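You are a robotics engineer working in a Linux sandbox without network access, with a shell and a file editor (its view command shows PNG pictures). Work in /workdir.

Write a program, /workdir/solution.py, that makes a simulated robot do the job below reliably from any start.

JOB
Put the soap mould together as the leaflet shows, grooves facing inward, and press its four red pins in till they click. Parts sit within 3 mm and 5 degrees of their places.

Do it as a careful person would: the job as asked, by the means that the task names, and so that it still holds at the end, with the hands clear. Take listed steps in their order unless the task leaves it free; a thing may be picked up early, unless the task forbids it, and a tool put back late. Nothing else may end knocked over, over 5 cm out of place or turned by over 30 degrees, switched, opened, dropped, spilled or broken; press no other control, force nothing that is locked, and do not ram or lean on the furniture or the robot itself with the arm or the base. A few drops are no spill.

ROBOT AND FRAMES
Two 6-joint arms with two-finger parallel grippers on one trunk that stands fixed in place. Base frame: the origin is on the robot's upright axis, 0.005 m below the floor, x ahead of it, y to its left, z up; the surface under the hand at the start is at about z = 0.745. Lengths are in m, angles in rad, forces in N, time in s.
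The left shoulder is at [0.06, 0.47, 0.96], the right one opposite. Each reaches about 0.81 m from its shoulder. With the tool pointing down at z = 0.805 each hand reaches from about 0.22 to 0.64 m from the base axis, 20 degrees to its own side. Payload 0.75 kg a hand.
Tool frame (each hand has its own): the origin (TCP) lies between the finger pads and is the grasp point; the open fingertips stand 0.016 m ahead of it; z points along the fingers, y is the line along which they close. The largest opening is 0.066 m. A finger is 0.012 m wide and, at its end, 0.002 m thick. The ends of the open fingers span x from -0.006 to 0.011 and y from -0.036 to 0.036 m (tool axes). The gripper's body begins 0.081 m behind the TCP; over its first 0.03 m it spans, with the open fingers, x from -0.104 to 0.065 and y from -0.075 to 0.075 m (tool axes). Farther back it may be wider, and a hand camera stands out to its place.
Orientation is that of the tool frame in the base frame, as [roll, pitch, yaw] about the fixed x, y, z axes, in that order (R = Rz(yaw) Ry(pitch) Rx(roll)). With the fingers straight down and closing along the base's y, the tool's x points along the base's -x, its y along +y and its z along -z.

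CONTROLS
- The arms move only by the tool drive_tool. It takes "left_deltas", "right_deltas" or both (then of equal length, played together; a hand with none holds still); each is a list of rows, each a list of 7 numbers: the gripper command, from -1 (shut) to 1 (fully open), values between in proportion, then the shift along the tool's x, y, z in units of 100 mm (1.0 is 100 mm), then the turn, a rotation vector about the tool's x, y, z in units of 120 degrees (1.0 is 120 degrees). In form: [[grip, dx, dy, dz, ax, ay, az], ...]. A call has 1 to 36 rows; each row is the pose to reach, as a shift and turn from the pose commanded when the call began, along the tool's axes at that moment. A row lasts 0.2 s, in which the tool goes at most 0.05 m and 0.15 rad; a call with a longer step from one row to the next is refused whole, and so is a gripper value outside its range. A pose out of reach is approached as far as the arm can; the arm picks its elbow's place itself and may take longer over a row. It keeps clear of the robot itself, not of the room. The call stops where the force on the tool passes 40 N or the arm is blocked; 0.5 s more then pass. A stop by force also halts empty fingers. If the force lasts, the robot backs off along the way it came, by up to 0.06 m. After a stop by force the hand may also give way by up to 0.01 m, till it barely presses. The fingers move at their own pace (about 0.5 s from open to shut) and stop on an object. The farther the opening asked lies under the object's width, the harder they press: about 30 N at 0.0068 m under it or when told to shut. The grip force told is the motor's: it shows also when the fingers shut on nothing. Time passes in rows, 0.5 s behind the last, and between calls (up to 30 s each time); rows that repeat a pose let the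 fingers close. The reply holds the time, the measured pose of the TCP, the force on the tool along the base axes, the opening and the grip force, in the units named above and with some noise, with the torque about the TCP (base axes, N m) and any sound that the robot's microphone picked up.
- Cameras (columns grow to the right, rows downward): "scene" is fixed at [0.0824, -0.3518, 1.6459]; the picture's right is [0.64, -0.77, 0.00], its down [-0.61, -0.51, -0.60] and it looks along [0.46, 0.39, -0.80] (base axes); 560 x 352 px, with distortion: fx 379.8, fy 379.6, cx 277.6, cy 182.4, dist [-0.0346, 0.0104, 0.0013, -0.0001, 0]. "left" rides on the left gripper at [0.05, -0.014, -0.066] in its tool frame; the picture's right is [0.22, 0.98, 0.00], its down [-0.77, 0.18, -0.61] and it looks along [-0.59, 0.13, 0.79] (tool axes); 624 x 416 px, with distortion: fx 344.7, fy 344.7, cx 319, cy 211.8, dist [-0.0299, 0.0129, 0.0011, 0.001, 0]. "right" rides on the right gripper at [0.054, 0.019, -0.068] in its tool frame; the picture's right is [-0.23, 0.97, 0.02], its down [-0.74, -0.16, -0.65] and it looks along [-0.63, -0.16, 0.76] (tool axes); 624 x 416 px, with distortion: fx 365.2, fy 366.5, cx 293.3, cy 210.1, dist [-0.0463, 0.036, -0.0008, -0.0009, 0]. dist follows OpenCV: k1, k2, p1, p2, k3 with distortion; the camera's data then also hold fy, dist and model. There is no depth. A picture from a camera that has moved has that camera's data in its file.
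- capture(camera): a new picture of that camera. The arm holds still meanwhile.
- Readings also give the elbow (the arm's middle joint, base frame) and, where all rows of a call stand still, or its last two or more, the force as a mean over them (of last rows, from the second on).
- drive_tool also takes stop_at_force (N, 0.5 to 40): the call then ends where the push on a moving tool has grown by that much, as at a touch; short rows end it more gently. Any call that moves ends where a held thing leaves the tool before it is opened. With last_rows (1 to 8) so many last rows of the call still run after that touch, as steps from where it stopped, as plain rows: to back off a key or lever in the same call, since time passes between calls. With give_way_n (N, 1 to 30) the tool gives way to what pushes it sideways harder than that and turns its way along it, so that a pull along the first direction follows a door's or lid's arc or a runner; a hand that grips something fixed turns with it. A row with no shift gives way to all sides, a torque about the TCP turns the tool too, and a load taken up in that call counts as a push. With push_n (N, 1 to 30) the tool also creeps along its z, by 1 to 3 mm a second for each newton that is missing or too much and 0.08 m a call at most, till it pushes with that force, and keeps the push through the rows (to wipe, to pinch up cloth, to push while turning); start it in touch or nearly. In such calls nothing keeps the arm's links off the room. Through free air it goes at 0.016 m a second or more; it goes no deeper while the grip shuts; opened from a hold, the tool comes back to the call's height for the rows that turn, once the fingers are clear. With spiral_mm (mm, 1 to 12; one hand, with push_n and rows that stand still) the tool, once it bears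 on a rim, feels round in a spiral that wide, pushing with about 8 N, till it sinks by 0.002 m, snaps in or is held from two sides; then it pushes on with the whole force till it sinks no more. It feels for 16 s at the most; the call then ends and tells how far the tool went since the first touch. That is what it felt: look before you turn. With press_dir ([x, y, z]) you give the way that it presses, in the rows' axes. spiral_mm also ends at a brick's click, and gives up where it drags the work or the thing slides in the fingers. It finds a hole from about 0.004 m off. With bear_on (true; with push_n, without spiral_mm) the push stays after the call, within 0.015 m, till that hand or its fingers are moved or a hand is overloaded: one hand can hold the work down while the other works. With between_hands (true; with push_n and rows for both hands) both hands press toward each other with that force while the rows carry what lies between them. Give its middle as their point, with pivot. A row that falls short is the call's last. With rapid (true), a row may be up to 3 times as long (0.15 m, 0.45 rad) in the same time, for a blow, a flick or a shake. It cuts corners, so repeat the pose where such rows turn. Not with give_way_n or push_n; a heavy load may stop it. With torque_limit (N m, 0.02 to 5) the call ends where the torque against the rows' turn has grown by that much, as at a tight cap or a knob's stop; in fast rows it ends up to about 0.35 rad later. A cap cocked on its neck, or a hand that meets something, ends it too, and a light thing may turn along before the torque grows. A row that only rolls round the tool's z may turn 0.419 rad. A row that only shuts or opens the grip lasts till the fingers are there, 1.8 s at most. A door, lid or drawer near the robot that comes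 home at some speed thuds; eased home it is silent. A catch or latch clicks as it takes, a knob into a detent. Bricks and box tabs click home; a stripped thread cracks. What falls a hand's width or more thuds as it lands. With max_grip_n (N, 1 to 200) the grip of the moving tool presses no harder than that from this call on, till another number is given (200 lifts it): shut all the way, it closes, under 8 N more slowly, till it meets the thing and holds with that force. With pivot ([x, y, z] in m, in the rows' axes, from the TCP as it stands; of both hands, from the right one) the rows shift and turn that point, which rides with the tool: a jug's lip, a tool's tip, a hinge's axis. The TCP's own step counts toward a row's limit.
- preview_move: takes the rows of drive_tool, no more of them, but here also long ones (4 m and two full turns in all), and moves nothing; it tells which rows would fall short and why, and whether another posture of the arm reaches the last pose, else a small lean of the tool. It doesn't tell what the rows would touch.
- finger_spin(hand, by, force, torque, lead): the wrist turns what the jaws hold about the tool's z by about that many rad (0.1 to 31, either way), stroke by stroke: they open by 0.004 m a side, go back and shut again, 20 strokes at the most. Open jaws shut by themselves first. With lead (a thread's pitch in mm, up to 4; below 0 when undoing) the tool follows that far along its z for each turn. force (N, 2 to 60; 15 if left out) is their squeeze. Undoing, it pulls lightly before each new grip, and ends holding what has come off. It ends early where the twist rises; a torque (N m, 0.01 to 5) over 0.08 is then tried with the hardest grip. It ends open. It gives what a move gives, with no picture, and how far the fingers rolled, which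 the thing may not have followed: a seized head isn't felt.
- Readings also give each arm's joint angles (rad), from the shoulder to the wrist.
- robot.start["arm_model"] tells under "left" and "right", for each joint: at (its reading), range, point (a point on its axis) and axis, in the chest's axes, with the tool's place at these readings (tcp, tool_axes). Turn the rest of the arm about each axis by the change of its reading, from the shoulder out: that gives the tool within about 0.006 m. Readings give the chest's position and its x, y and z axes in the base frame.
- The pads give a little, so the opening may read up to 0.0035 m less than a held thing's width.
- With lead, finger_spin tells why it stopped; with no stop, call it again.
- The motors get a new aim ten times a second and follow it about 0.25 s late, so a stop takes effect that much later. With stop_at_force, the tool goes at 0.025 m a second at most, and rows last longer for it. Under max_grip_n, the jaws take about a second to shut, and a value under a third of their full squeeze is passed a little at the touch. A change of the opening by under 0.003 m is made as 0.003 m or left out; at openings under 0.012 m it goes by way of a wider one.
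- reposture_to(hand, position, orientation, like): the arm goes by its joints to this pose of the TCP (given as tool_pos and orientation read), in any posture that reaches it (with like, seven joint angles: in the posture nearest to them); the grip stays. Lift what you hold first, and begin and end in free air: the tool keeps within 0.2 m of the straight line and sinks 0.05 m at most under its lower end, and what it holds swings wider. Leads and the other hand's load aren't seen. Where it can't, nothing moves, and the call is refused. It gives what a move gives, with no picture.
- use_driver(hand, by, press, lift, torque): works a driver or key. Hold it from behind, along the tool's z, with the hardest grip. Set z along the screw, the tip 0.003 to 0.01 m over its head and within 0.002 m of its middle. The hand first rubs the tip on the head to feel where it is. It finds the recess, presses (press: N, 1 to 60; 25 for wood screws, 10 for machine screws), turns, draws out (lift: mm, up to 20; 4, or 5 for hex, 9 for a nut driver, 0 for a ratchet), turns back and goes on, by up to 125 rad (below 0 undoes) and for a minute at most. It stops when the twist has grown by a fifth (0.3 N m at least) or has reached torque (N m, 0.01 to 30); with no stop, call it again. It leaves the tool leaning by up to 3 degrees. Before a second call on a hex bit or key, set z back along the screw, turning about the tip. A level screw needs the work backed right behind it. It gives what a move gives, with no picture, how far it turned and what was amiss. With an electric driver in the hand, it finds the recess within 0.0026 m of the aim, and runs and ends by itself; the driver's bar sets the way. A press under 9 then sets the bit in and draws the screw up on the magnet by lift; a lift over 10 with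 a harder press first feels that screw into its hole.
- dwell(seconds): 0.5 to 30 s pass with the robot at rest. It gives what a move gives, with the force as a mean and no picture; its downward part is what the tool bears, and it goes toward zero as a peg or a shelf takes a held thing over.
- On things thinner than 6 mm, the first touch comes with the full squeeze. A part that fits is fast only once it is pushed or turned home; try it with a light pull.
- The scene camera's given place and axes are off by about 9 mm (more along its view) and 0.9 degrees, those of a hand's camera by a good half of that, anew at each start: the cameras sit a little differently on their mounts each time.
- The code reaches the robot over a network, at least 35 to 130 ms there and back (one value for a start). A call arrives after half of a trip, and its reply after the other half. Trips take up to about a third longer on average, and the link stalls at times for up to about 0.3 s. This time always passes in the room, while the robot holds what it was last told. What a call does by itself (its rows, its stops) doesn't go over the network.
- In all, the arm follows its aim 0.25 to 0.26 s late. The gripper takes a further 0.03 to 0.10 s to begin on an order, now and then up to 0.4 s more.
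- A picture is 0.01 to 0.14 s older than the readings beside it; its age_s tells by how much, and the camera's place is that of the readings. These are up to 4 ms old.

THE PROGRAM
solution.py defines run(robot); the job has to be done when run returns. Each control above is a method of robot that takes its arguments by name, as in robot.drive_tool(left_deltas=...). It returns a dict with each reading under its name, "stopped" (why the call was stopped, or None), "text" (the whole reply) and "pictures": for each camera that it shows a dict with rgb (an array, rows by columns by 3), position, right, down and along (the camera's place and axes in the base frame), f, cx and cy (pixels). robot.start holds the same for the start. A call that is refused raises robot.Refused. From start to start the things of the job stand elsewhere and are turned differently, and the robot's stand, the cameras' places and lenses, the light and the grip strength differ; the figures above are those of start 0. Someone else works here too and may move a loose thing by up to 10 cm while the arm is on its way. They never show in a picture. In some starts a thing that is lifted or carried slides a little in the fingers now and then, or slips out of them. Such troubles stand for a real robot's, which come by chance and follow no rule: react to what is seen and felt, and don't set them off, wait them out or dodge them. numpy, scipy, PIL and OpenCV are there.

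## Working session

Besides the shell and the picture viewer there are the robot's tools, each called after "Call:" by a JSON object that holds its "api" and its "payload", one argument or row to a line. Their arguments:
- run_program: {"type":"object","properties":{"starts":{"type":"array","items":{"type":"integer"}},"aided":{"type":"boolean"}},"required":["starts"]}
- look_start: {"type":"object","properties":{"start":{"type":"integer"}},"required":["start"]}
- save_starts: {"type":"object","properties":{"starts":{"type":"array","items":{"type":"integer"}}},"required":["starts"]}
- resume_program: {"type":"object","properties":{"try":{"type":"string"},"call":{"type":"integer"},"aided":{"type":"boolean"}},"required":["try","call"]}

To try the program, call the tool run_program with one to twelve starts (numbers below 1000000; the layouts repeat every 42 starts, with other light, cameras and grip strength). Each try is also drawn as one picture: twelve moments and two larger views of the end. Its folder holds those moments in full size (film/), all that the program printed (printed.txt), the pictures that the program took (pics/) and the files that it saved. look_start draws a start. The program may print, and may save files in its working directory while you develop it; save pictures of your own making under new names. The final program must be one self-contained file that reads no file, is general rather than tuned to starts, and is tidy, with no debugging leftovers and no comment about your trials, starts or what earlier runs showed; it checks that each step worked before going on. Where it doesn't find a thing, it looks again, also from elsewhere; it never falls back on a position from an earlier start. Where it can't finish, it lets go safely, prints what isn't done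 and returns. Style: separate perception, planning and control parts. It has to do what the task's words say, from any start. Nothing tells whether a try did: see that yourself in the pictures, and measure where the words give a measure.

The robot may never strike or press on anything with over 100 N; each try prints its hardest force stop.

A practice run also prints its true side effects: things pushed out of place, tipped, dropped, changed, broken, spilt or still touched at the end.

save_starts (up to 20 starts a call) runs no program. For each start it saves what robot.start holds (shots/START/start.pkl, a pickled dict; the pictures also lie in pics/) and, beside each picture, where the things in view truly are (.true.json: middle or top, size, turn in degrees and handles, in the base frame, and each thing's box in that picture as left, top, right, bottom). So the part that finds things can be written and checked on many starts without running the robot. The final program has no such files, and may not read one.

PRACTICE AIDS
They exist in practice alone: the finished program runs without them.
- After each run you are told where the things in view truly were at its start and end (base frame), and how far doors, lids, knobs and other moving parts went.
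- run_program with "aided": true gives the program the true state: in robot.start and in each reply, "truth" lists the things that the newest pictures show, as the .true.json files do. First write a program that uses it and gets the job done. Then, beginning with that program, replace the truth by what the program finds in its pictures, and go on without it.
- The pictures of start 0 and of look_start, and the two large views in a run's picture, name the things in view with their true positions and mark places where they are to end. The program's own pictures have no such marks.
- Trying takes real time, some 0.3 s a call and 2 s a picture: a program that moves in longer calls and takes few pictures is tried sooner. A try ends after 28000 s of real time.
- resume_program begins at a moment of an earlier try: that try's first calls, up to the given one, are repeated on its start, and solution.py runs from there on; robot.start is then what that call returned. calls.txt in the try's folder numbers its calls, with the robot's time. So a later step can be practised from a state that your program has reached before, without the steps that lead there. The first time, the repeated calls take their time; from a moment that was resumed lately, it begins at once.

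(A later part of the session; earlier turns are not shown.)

```bash
cd /workdir && ls && wc -l src/* && df -h . | tail -1 && cat src/a_*.py src/b_*.py src/c_*.py
```

```text
dev
pics
runs
shots
solution.py
src
start0
tmp
tools
   113 src/a_geometry.py
   128 src/b_robot.py
   343 src/c_parts.py
   296 src/d_vision.py
   334 src/e_finding.py
   167 src/f_tracking.py
   171 src/g_planning.py
   382 src/h_routes.py
   220 src/i_driver.py
   327 src/j_skills.py
   186 src/k_job.py
  2667 total
/dev/vda        252G   19G   63G  24% /
"""Assembles the soap mould: long walls, short walls, pins, long dividers, short dividers.

Both arms are first calibrated on pictures of the mould's base. One hand then carries each part,
by way of the table or of the other hand where reach demands it, while the free hand's camera
watches it into its place.

Sections: geometry, models, perception, planning, control, and the job itself.
"""
import itertools
from contextlib import suppress
from dataclasses import dataclass

import cv2
import numpy as np
from scipy.optimize import least_squares, linear_sum_assignment
from scipy.spatial.transform import Rotation

MM = 1e-3
DEG = np.pi / 180
SIDES = ("left", "right")


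class Setback(Exception):
    """A step did not work out; the caller may look again and retry."""


# ==================================================================================================
# Geometry: poses are 4 x 4 matrices; a twist is a shift and a rotation vector along the base axes
# ==================================================================================================

def frame(rotation=np.eye(3), position=(0, 0, 0)):
    rotation, position = np.asarray(rotation), np.asarray(position)
    pose = np.zeros(np.broadcast_shapes(rotation.shape[:-2], position.shape[:-1]) + (4, 4))
    pose[..., :3, :3], pose[..., :3, 3], pose[..., 3, 3] = rotation, position, 1
    return pose


def shift(x=0.0, y=0.0, z=0.0):
    return frame(position=np.stack(np.broadcast_arrays(x, y, z), -1))


def turn(axis, angle):
    i, j = {"x": (1, 2), "y": (2, 0), "z": (0, 1)}[axis]
    pose = np.zeros(np.shape(angle) + (4, 4)) + np.eye(4)
    pose[..., i, i] = pose[..., j, j] = np.cos(angle)
    pose[..., j, i], pose[..., i, j] = np.sin(angle), -np.sin(angle)
    return pose


def inverse(pose):
    back = np.swapaxes(pose[..., :3, :3], -1, -2)
    return frame(back, -(back @ pose[..., :3, 3:])[..., 0])


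def apply(pose, points):
    """Points (n x 3, or a single one) carried by a pose or by each of a stack of poses."""
    points = np.asarray(points, float)
    if points.ndim == 1:
        return pose[..., :3, :3] @ points + pose[..., :3, 3]
    return points @ np.swapaxes(pose[..., :3, :3], -1, -2) + pose[..., None, :3, 3]


def nudge(pose, twist):
    """The pose shifted, and turned about its own origin, by a twist."""
    twist = np.asarray(twist, float)
    spin = Rotation.from_rotvec(twist[..., 3:]).as_matrix()
    return frame(spin @ pose[..., :3, :3], pose[..., :3, 3] + twist[..., :3])


def offset(pose, origin):
    """The twist that nudges origin to pose."""
    spin = Rotation.from_matrix(pose[..., :3, :3] @ np.swapaxes(origin[..., :3, :3], -1, -2))
    return np.concatenate([pose[..., :3, 3] - origin[..., :3, 3], spin.as_rotvec()], -1)


def length(vectors):
    return np.linalg.norm(vectors, axis=-1)


def unit(vectors):
    return vectors / (length(vectors)[..., None] + 1e-12)


def grid(*axes):
    """All combinations of the given values, one to a row."""
    return np.stack(np.meshgrid(*axes, indexing="ij"), -1).reshape(-1, len(axes))


def span(reach, step):
    """Evenly spaced values from -reach to reach, with 0 among them."""
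    count = int(round(reach / step))
    return np.arange(-count, count + 1) * step


def yaw_of(pose):
    return np.arctan2(pose[..., 1, 0], pose[..., 0, 0])


def box_distance(points, low, high):
    """Signed distance of points from an axis-aligned box."""
    beyond = np.maximum(low - points, points - high)
    x, y, z = beyond[..., 0], beyond[..., 1], beyond[..., 2]
    outside = np.sqrt(np.maximum(x, 0) ** 2 + np.maximum(y, 0) ** 2 + np.maximum(z, 0) ** 2)
    return outside + np.minimum(np.maximum(np.maximum(x, y), z), 0)


def box_entry(origin, rays, low, high):
    """How far rays go till they enter an axis-aligned box (inf if never), and the same per axis."""
    a, b = (low - origin) / rays, (high - origin) / rays
    near, far = np.minimum(a, b), np.maximum(a, b)
    enter = np.maximum(np.maximum(near[..., 0], near[..., 1]), near[..., 2])
    leave = np.minimum(np.minimum(far[..., 0], far[..., 1]), far[..., 2])
    return np.where((enter < leave) & (leave > 0), enter, np.inf), near
# ==================================================================================================
# Models: the arms and hands
# ==================================================================================================

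SHOULDER = {"left": (0.06, 0.47, 0.96), "right": (0.06, -0.47, 0.96)}
UPPER_ARM, ELBOW_CRANK, FOREARM, WRIST_TO_TCP = 0.30585, 0.19595, 0.3, 0.1998
JOINT_LOW = np.array([-1.9, -1.0, 0.48, -2.4, 0.28, -2.97])  # well off the ends and singularities
JOINT_HIGH = np.array([1.9, 1.2, 2.6, 2.4, 2.12, 2.97])
REST = np.array([0, -0.4, 2.15, 0, 1.3, 0])  # a posture out of the way
PLATFORM = np.array([[-1, -1, 0], [0.16, 1, 0.84]])  # the box that carries the shoulders
FINGERTIP = 0.016  # ahead of the TCP
FULL_OPENING, EMPTY_OPENING = 0.066, 0.0009

# Expected size of the errors that calibration finds: joint zeros, shoulder mount, camera mount.
ERROR_SPREAD = np.array([0.012] * 3 + [0.035] * 3 + [0.005, 0.005, 0.002, 0.004, 0.004]
                        + [0.005] * 3 + [0.005] * 3)

# Cross-sections of a finger: z, half width, inner face, outer face (from the edge of the opening).
FINGER = np.array([[16, 6, 0, 2.2], [0, 12, 1.2, 7.5], [-20, 20, 2.8, 14], [-42, 29, 4.5, 21],
                   [-55, 28, 5.5, 25], [-62, 20, 5.5, 25], [-73, 20, 5.5, 25]]) * MM
FINGER_BALLS = np.array([[0, 2, 10, 8], [0, 4, -1, 12], [0, 7, -15, 17], [-10, 11, -34, 18],
                         [10, 11, -34, 18], [0, 14, -58, 26]]) * MM
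# Balls (x, y, z, radius) round the gripper's rail, its motor, the wrist and the spare camera.
HAND_BALLS = np.array(
    [[x, y, -85, 19] for x in (-14, 12) for y in (-62, -37, -12, 12, 37, 62)]
    + [[-14, 0, -116, 32], [0, 0, -155, 42], [0, 0, -200, 40], [-55, 0, -125, 18]]
    + [[x, y, z, 17] for x, z in ((-103, -112), (-82, -121)) for y in (-11, 11)]) * MM


def link_frames(joints):
    """The frames of the six joints and of the TCP, from the shoulder."""
    q = np.moveaxis(np.asarray(joints), -1, 0)
    steps = (turn("z", q[0]), turn("y", q[1] + ELBOW_CRANK),
             shift(z=UPPER_ARM) @ turn("y", q[2] - ELBOW_CRANK), shift(z=FOREARM) @ turn("z", q[3]),
             turn("y", q[4]), turn("z", q[5]), shift(z=WRIST_TO_TCP))
    return list(itertools.accumulate(steps, np.matmul))


def solve_joints(tcp):
    """Elbow-up joint angles for TCP poses from the shoulder; the arm is straight where too short."""
    wrist = tcp[..., :3, 3] - WRIST_TO_TCP * tcp[..., :3, 2]
    x, y, z = np.moveaxis(wrist, -1, 0)
    cosine = (x * x + y * y + z * z - UPPER_ARM ** 2 - FOREARM ** 2) / (2 * UPPER_ARM * FOREARM)
    waist, bend = np.arctan2(y, x), np.arccos(np.clip(cosine, -1, 1))
    lean = (np.arctan2(np.hypot(x, y), z)
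            - np.arctan2(FOREARM * np.sin(bend), UPPER_ARM + FOREARM * np.cos(bend)))
    rest = turn("y", -lean - bend) @ turn("z", -waist) @ tcp
    return np.stack([waist, lean - ELBOW_CRANK, bend + ELBOW_CRANK,
                     np.arctan2(rest[..., 1, 2], rest[..., 0, 2]),
                     np.arccos(np.clip(rest[..., 2, 2], -1, 1)),
                     np.arctan2(rest[..., 2, 1], -rest[..., 2, 0])], -1)


def joint_margin(joints):
    """How far the tightest joint lies inside its working range."""
    return np.minimum(joints - JOINT_LOW, JOINT_HIGH - joints).min(-1)


def finger_points(opening, heights):
    """Points on the edges of the two fingers (2 x n x 3) at these heights along the tool's z."""
    half, inner, outer = (np.interp(-heights, -FINGER[:, 0], FINGER[:, k]) for k in (1, 2, 3))
    points = np.concatenate([np.c_[x, y + opening / 2, heights]
                             for x in (-half, half) for y in (inner, outer)])
    return np.array([points, points * [1, -1, 1]])


class Arm:
    """What is known of one arm: its calibration and its present posture."""

    def __init__(self, side, eye, picture):
        self.side, self.nominal_eye = side, eye
        self.picture = picture  # any one from its camera, for the lens's data
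        self.joints = np.zeros(6)
        self.opening = FULL_OPENING
        self.load, self.hold = None, np.eye(4)  # the part in the hand, and its pose from the TCP
        self.failures = 0  # setbacks with the present grasp
        self.set_errors(np.zeros(len(ERROR_SPREAD)))

    @property
    def rest(self):
        """The posture out of the way, turned a little inward."""
        return REST - [0.15 * np.sign(SHOULDER[self.side][1]), 0, 0, 0, 0, 0]

    def set_errors(self, errors):
        self.errors = errors
        self.mount = nudge(shift(*SHOULDER[self.side]), np.r_[errors[6:11], 0])
        self.eye = nudge(self.nominal_eye, errors[11:])

    def tool(self, joints=None):
        """Where the TCP truly is at these joint readings."""
        joints = self.joints if joints is None else joints
        return self.mount @ link_frames(joints + self.errors[:6])[-1]

    def camera(self, joints=None):
        return self.tool(joints) @ self.eye

    def solve(self, tool):
        return solve_joints(inverse(self.mount) @ tool) - self.errors[:6]

    def jacobian(self, point):
        """The twist (6 x 6, about a point) that each joint gives in the present posture."""
        links = self.mount @ np.array(link_frames(self.joints + self.errors[:6])[:6])
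        axes = links[range(6), :3, [2, 1, 1, 2, 1, 2]]
        return np.c_[np.cross(axes, point - links[:, :3, 3]), axes].T

    def hand_balls(self, opening):
        """Balls (x, y, z, radius) round the hand, in the tool's frame; the fingers' come first."""
        fingers = FINGER_BALLS + [0, opening / 2, 0, 0]
        camera = np.r_[apply(self.eye, [0, 0, -0.012]), 0.016]
        return np.vstack([fingers, fingers * [1, -1, 1, 1], camera, HAND_BALLS])

    def clears(self, part, grasps):
        """For which grasps, given in the part's frame, the hand's body stays off the part."""
        body = self.hand_balls(0)[2 * len(FINGER_BALLS):]
        return (part.distance(apply(part.pose @ grasps, body[:, :3])) - body[:, 3]).min(1) > 0.004

    def balls(self, joints=None, opening=None, loaded=False):
        """Centres and radii of coarse balls round the whole arm, in one posture or in many."""
        joints = self.joints if joints is None else joints
        hand = self.hand_balls(self.opening if opening is None else opening)
        if loaded and self.load:
            load = self.load.balls()
            hand = np.r_[hand, np.c_[apply(self.hold, load[:, :3]), load[:, 3]]]
        links = link_frames(joints + self.errors[:6])
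        forearm = np.outer(np.linspace(0, 0.85 * FOREARM, 7), [0, 0, 1])
        centres = np.concatenate([apply(self.mount @ links[-1], hand[:, :3]),
                                  apply(self.mount @ links[2], forearm)], -2)
        return centres, np.r_[hand[:, 3], [0.045] * len(forearm)]
# ==================================================================================================
# Models: the kit. Measures are in mm; all of them scale together by a factor that is measured.
# A flat part has x along it, z up and its origin under its middle; a wall's grooves face +y.
# A pin has its origin at its point and z toward its head.
# ==================================================================================================

BOARD, LINER = (287.4, 222.3, 16.75), (212.0, 148.6, 3.9)
CORNER_X, CORNER_Y = 114.0, 82.3  # the pins' holes
WALL_THICKNESS, WALL_HEIGHT = 15.3, 41.8
NOTCH_WIDTH, NOTCH_DEPTH = 17.15, 21.5
GROOVE_WIDTH, GROOVE_DEPTH = 4.4, 3.83
LONG_GROOVES, SHORT_GROOVES = (-64.5, -21.5, 21.5, 64.5), (-25.4, 25.4)
DIVIDER_THICKNESS, DIVIDER_HEIGHT, SLOT_WIDTH, SLOT_DEPTH = 3.0, 36.9, 3.6, 19.3
PIN_LENGTH, PIN_RADIUS, HEAD_LENGTH, HEAD_RADIUS = 70.0, 3.55, 18.3, 9.55
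PIN_SLOPE = (HEAD_RADIUS - PIN_RADIUS) / (PIN_LENGTH - HEAD_LENGTH)  # of a pin that lies flat
PIN_RIMS = ((1.8, 0.0, "steel", -90, -20),  # radius, z, material, how the faces below and above it slope
            (9.2, 52.0, "red", -90, 0), (9.55, 67.0, "red", 0, 45), (6.6, 70.0, "red", 45, 90))
BLOCK, HOLDER = (172.3, 34.3, 32.0), (176.3, 95.6, 18.6)
HOLDER_FLOOR = 8.8
LEAFLET, LEAFLET_LEAN = (460.0, 30.0, 350.0), 33 * DEG  # generous: it is only to be kept clear of

COLOURS = {"mat": (95, 140, 105), "wall": (230, 170, 105), "board": (185, 128, 90),
           "white": (235, 235, 232), "blue": (95, 160, 215), "red": (220, 50, 60),
           "steel": (190, 185, 180), "block": (125, 90, 70), "holder": (80, 60, 52),
           "hole": (45, 30, 20)}
MATERIAL = {name: index for index, name in enumerate(COLOURS)}
UNPAINTED = -1


def edge_samples(points, tangents, weight, paint=UNPAINTED):
    """Rows of point, tangent, weight, and the material that is known to lie on the left."""
    rows = np.empty((len(points), 8))
    rows[:, :3], rows[:, 3:6], rows[:, 6], rows[:, 7] = points * MM, tangents, weight, paint
    return rows


def circle(count):
    """Radial and tangential unit vectors round the z axis."""
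    spokes = turn("z", np.arange(count) * 2 * np.pi / count)
    return spokes[:, :3, 0], spokes[:, :3, 1]


class Shape:
    """A rigid shape: boxes that fill it, and sample points on its edges."""
    softness = 0.0  # how blurred its edges look

    def __init__(self):
        self.boxes = np.empty((0, 2, 3))
        self.materials = np.empty(0, int)
        self.samples = np.empty((0, 8))

    def outline(self, eye):
        """The edge samples that may show from this point of view."""
        return self.samples

    def add_box(self, low, high, material):
        self.boxes = np.concatenate([self.boxes, np.array([[low, high]]) * MM])
        self.materials = np.append(self.materials, MATERIAL[material])
        self.low, self.high = self.boxes[:, 0].min(0), self.boxes[:, 1].max(0)

    def add_edge(self, start, end, weight, trim):
        size, along = length(end - start), unit(end - start)
        trim = min(trim, size / 2)
        count = max(1, round((size - 2 * trim) / (1.2 if size < 6 else 2 if size < 20 else 4)))
        places = trim + (np.arange(count) + 0.5) / count * (size - 2 * trim)
        self.samples = np.r_[self.samples, edge_samples(start + np.outer(places, along), along, weight)]

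    def add_holes(self, centres, radius):
        radial, tangent = circle(14)
        rims = [edge_samples(c + radius * radial, tangent, 1.5, MATERIAL["hole"]) for c in centres]
        self.samples = np.vstack([self.samples, *rims])
        return self

    def add_solid(self, size, material, cuts=(), floor=0.0, trim=1.0, top=1.0, foot=0.3, upright=1.0):
        """A block less some box-shaped cuts; top, foot and upright weigh its kinds of edges."""
        low = np.array([-size[0] / 2, -size[1] / 2, floor])
        bounds = np.clip(np.reshape([(low, low + size), *cuts], (-1, 3)), low, low + size)
        planes = [np.unique(column) for column in bounds.T]
        middles = np.stack(np.meshgrid(*[(p[1:] + p[:-1]) / 2 for p in planes], indexing="ij"), -1)
        filled = np.ones(middles.shape[:3], bool)
        for cut_low, cut_high in cuts:
            filled &= ~((middles > cut_low) & (middles < cut_high)).all(-1)
        for i, layer in enumerate(filled):
            j, k = np.nonzero(layer)
            self.add_box((planes[0][i], planes[1][j.min()], planes[2][k.min()]),
                         (planes[0][i + 1], planes[1][j.max() + 1], planes[2][k.max() + 1]), material)
        for axis in range(3):
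            cells = np.moveaxis(np.pad(filled, 1), axis, 2).astype(int)
            convex = cells[1:, 1:] + cells[:-1, 1:] + cells[1:, :-1] + cells[:-1, :-1] == 1
            ends = np.argwhere(np.diff(convex, axis=2))
            ends = np.insert(ends[:, :2], axis, ends[:, 2], axis=1)
            for start, end in np.stack([planes[k][ends[:, k]] for k in range(3)], -1).reshape(-1, 2, 3):
                weight = upright if axis == 2 else foot if start[2] == floor else top
                if weight:
                    self.add_edge(start, end, weight, trim)
        return self


class PinShape(Shape):
    """A round pin, whose outline depends on the point of view."""
    softness = 0.8 * MM

    def __init__(self):
        super().__init__()
        neck, head = PIN_LENGTH - HEAD_LENGTH, 0.95 * HEAD_RADIUS
        self.add_box((-PIN_RADIUS, -PIN_RADIUS, 0), (PIN_RADIUS, PIN_RADIUS, neck), "steel")
        self.add_box((-head, -head, neck), (head, head, PIN_LENGTH), "red")

    def outline(self, eye):
        eye, neck, up = eye / MM, PIN_LENGTH - HEAD_LENGTH, np.array([0, 0, 1.0])
        facing, rows = unit(eye * [1, 1, 0]), []
        for sign in (-1, 1):
            aside = sign * np.cross(up, facing)
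            shaft = PIN_RADIUS * aside + np.outer(np.arange(6, neck - 1, 1.5), up)
            to_head, rays = (neck + HEAD_LENGTH / 2) * up - shaft, unit(eye - shaft)
            clear = length(np.cross(to_head, rays)) > 1.3 * HEAD_RADIUS
            rows.append(edge_samples(shaft[clear], sign * up, 0.5, MATERIAL["steel"]))
            flank = HEAD_RADIUS * aside + np.outer(np.arange(neck + 2, PIN_LENGTH - 3.5, 1.2), up)
            rows.append(edge_samples(flank, sign * up, 1.0, MATERIAL["red"]))
        for radius, height, material, *slopes in PIN_RIMS:
            radial, tangent = circle(int(8 + 3.4 * radius))
            rim = radius * radial + height * up
            lower, upper = (((np.cos(slope) * radial + np.sin(slope) * up) * (eye - rim)).sum(1) > 0
                            for slope in np.radians(slopes))
            shows = (lower != upper) & ((height > neck + 2) | (radial @ facing > -0.9))
            way = np.where(upper, 1, -1)[shows, None]
            rows.append(edge_samples(rim[shows], way * tangent[shows], 1.0, MATERIAL[material]))
        return np.vstack(rows)


def wall_shape(size, corner, grooves, notch_up):
    cuts = [((x - GROOVE_WIDTH / 2, WALL_THICKNESS / 2 - GROOVE_DEPTH, -1),
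             (x + GROOVE_WIDTH / 2, 99, 99)) for x in grooves]
    bottom, top = (WALL_HEIGHT - NOTCH_DEPTH, 99) if notch_up else (-1, NOTCH_DEPTH)
    cuts += [((x - NOTCH_WIDTH / 2, -99, bottom), (x + NOTCH_WIDTH / 2, 99, top))
             for x in (-corner, corner)]
    shape = Shape().add_solid((size, WALL_THICKNESS, WALL_HEIGHT), "wall", cuts)
    return shape.add_holes(grid((-corner, corner), [0], [bottom if notch_up else WALL_HEIGHT]), 4.3)


def divider_shape(size, material, slots, slots_up):
    bottom, top = (DIVIDER_HEIGHT - SLOT_DEPTH, 99) if slots_up else (-1, SLOT_DEPTH)
    cuts = [((x - SLOT_WIDTH / 2, -99, bottom), (x + SLOT_WIDTH / 2, 99, top)) for x in slots]
    return Shape().add_solid((size, DIVIDER_THICKNESS, DIVIDER_HEIGHT), material, cuts)


SHAPES = {
    "base": Shape().add_solid(BOARD, "board", trim=8, top=0.6, foot=0.25, upright=0)
                   .add_solid(LINER, "white", floor=BOARD[2], trim=3, foot=0, upright=0)
                   .add_holes(grid((-CORNER_X, CORNER_X), (-CORNER_Y, CORNER_Y), [BOARD[2]]), 4.0),
    "long wall": wall_shape(270.0, CORNER_X, LONG_GROOVES, True),
    "short wall": wall_shape(206.5, CORNER_Y, SHORT_GROOVES, False),
    "long divider": divider_shape(218.2, "white", LONG_GROOVES, True),
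    "short divider": divider_shape(154.9, "blue", SHORT_GROOVES, False),
    "pin": PinShape(),
    "block": Shape().add_solid(BLOCK, "block", trim=4, upright=0)
                    .add_holes(grid(LONG_GROOVES, [0], [BLOCK[2]]), 4.15),
    "holder": Shape().add_solid(HOLDER, "holder", trim=4, top=0.5, foot=0.15, upright=0),
    "leaflet": Shape().add_solid(LEAFLET, "white", top=0, foot=0, upright=0),
}


def seat(x, y, z, degrees=0):
    return shift(x * MM, y * MM, z * MM) @ turn("z", degrees * DEG)


# Where the parts belong on the base, in the leaflet's order. The base's +y points away from the robot.
SEATS = {
    "long wall": [seat(0, CORNER_Y, BOARD[2], 180), seat(0, -CORNER_Y, BOARD[2])],
    "short wall": [seat(CORNER_X, 0, BOARD[2], 90), seat(-CORNER_X, 0, BOARD[2], -90)],
    "pin": [seat(x, y, BOARD[2] + WALL_HEIGHT + HEAD_LENGTH - PIN_LENGTH)
            for y in (CORNER_Y, -CORNER_Y) for x in (-CORNER_X, CORNER_X)],
    "long divider": [seat(0, y, BOARD[2] + LINER[2]) for y in SHORT_GROOVES[::-1]],
    "short divider": [seat(x, 0, BOARD[2] + LINER[2], 90) for x in LONG_GROOVES],
}
# The heights over its seat at which each kind has to slip into, or past, the parts of another kind.
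LAP, SHAFT, WELL = WALL_HEIGHT - NOTCH_DEPTH, PIN_LENGTH - HEAD_LENGTH, WALL_HEIGHT - LINER[2]
GATES = {
    "long wall": ((LINER[2], "base"),),
    "short wall": ((WALL_HEIGHT, "long wall"), (LAP, "long wall"), (LINER[2], "base")),
    "pin": ((SHAFT, "short wall"),),
    "long divider": ((WELL, "short wall"),),
    "short divider": ((WELL, "long wall"), (DIVIDER_HEIGHT - SLOT_DEPTH, "long divider")),
}


class Part:
    """One thing on the table, where it is believed to be."""

    def __init__(self, kind, pose, scale, seat=None):
        self.kind, self.pose, self.scale = kind, pose, scale
        self.seat = seat  # its index in SEATS once it is in the mould
        self.checked = False  # whether it has been seen to sit there properly
        self.quality = 1.0  # of the fit by which it was found

    @property
    def shape(self):
        return SHAPES[self.kind]

    @property
    def size(self):
        return (self.shape.high - self.shape.low) * self.scale

    @property
    def middle(self):
        return apply(self.pose, [0, 0, self.size[2] / 2])

    @property
    def top(self):
        return apply(self.pose, [0, 0, self.size[2]])

    @property
    def marks(self):
        """The points, in its own frame, by which its place is judged: the leading ones, then its top."""
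        x, _, z = self.size
        ends = [[0, 0, 0]] if self.kind == "pin" else [[-x / 2, 0, 0], [x / 2, 0, 0]]
        return np.array(ends + [[0, 0, z]])

    def balls(self):
        """Balls (x, y, z, radius) that roughly fill the part, in its own frame."""
        x, y, z = self.size
        if self.kind == "pin":
            shaft = [[0, 0, h, PIN_RADIUS] for h in range(3, 52, 8)]
            head = [0, 0, PIN_LENGTH - HEAD_LENGTH / 2, HEAD_RADIUS]
            return np.array(shaft + [head]) * MM * self.scale
        radius = min(y, z) / 2
        rows = [np.linspace(radius, side - radius, int((side - 2 * radius) / 0.014 + 1.9))
                for side in (x, y, z)]
        return grid(*rows, [radius]) - [x / 2, y / 2, 0, 0]

    def gap_to(self, other):
        balls = self.balls()
        return (other.distance(apply(self.pose, balls[:, :3])) - balls[:, 3]).min()

    def distance(self, points):
        """Signed distance of points from the part, leaving out its notches and grooves."""
        local = apply(inverse(self.pose), points) / self.scale
        shape = self.shape
        boxes = shape.boxes if len(shape.boxes) <= 2 else [(shape.low, shape.high)]
        return np.minimum.reduce([box_distance(local, *box) for box in boxes]) * self.scale


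class Bench:
    """The robot's arms, the table and the things on it."""

    def __init__(self, arms, table):
        self.arms, self.table = arms, table
        self.base, self.parts = None, []
        self.home = None  # the base's pose at the start
        self.outline = None  # of the table's top
        self.fence = np.array([0.2, -0.98, 0]), 0.62  # a wary guess at the room's wall, till it is seen
        self.setbacks, self.dice = 0, np.random.default_rng(0)

    def other(self, arm):
        return self.arms[arm is self.arms[0]]

    @property
    def mould(self):
        return [self.base] + [part for part in self.parts if part.seat is not None]

    @property
    def resting(self):
        return [part for part in self.parts if all(part is not arm.load for arm in self.arms)]

    @property
    def loose(self):
        return [part for part in self.resting if part.seat is None and part.kind not in ("base", "leaflet")]

    @property
    def open_seats(self):
        taken = [(part.kind, part.seat) for part in self.parts if part.checked]
        return [(kind, k) for kind in SEATS for k in range(len(SEATS[kind])) if (kind, k) not in taken]

    @property
    def due_seats(self):
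        """The open seats whose turn it is."""
        return [seat for seat in self.open_seats if seat[0] == self.open_seats[0][0]]

    def whim(self, count):
        """Random costs, growing with the setbacks in a row, so that a plan that failed isn't repeated."""
        return self.setbacks * self.dice.random(count)

    def inset(self, point):
        """How far a point lies inside the table's outline."""
        return cv2.pointPolygonTest(self.outline, (float(point[0]), float(point[1])), True)

    def seat_pose(self, kind, index):
        local = SEATS[kind][index]
        return self.base.pose @ frame(local[:3, :3], local[:3, 3] * self.base.scale)

    def misses(self, part):
        """How far a seated part's marks are off their places, along the seat's axes."""
        return apply(inverse(self.seat_pose(part.kind, part.seat)) @ part.pose, part.marks) - part.marks

    def sits(self, part):
        """Whether a seated part is as near its place as it has to be."""
        bare = part.kind == "long wall" and self.is_free(part)
        return (np.abs(self.misses(part)) / MM < (1.6 if bare else 2.6, 2.6, 2.2)).all()

    def is_free(self, part):
        """Whether a seated part could be taken out again."""
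        covered = any(mate == part.kind for other in self.mould[1:] for _, mate in GATES[other.kind])
        return not covered and part.kind != "pin"

    def judge(self, part):
        """Counts a part that has been measured in its seat as done, as yet to be pressed, or as loose."""
        note("PLACED", part.kind, part.seat, self.sits(part), self.misses(part) / MM)  #DBG
        if part.kind == "pin":
            part.checked = self.misses(part)[0, 2] < (2.5 if part.checked else 1.0) * MM
        else:
            part.checked = self.sits(part) or not self.is_free(part)
            part.seat = part.seat if part.checked else None

    def crossings(self, kind, index, gate):
        """Where a seat meets the parts at one of its gates: the points as they should be and as they are."""
        seat, (height, mate_kind), pairs = self.seat_pose(kind, index), gate, []
        for mate in self.mould[1:]:
            home = self.seat_pose(mate.kind, mate.seat)
            along, across, up = apply(inverse(home) @ seat, [0, 0, height * MM * mate.scale])
            if mate.kind == mate_kind and (kind != "pin" or abs(across) < 0.01):
                pairs.append([apply(pose, [along, 0, up]) for pose in (home, mate.pose)])
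        return np.reshape(pairs, (-1, 2, 3))

    def berth(self, kind, index, gate):
        """A seat's pose, moved with the parts that it meets at one of its gates."""
        seat, pairs = self.seat_pose(kind, index), self.crossings(kind, index, gate)[..., :2]
        if not len(pairs):
            return seat
        (proper, actual), lines = pairs.mean(0), (pairs[-1] - pairs[0]) @ [1, 1j]
        return shift(*actual) @ turn("z", np.angle(lines[1] * lines[0].conj())) @ shift(*-proper) @ seat

    def clearance(self, centres, radii, ignore=(), table=True):
        """How far each set of balls stays from the furniture and the resting things."""
        gaps = np.minimum(centres[..., 2] - self.table if table else 1.0, box_distance(centres, *PLATFORM))
        gaps = np.minimum(gaps, self.fence[1] - centres @ self.fence[0])
        for part in self.resting:
            if part not in ignore:
                corners = apply(part.pose, grid(*zip(part.shape.low, part.shape.high)) * part.scale)
                low, high = corners.min(0) - 0.08, corners.max(0) + 0.08
                near = (centres[..., 2] < high[2]) & (centres[..., 0] > low[0])
                near &= (centres[..., 1] > low[1]) & (centres[..., 1] < high[1])
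                gaps[near] = np.minimum(gaps[near], part.distance(centres[near]))
        return (gaps - radii).min(-1)
```

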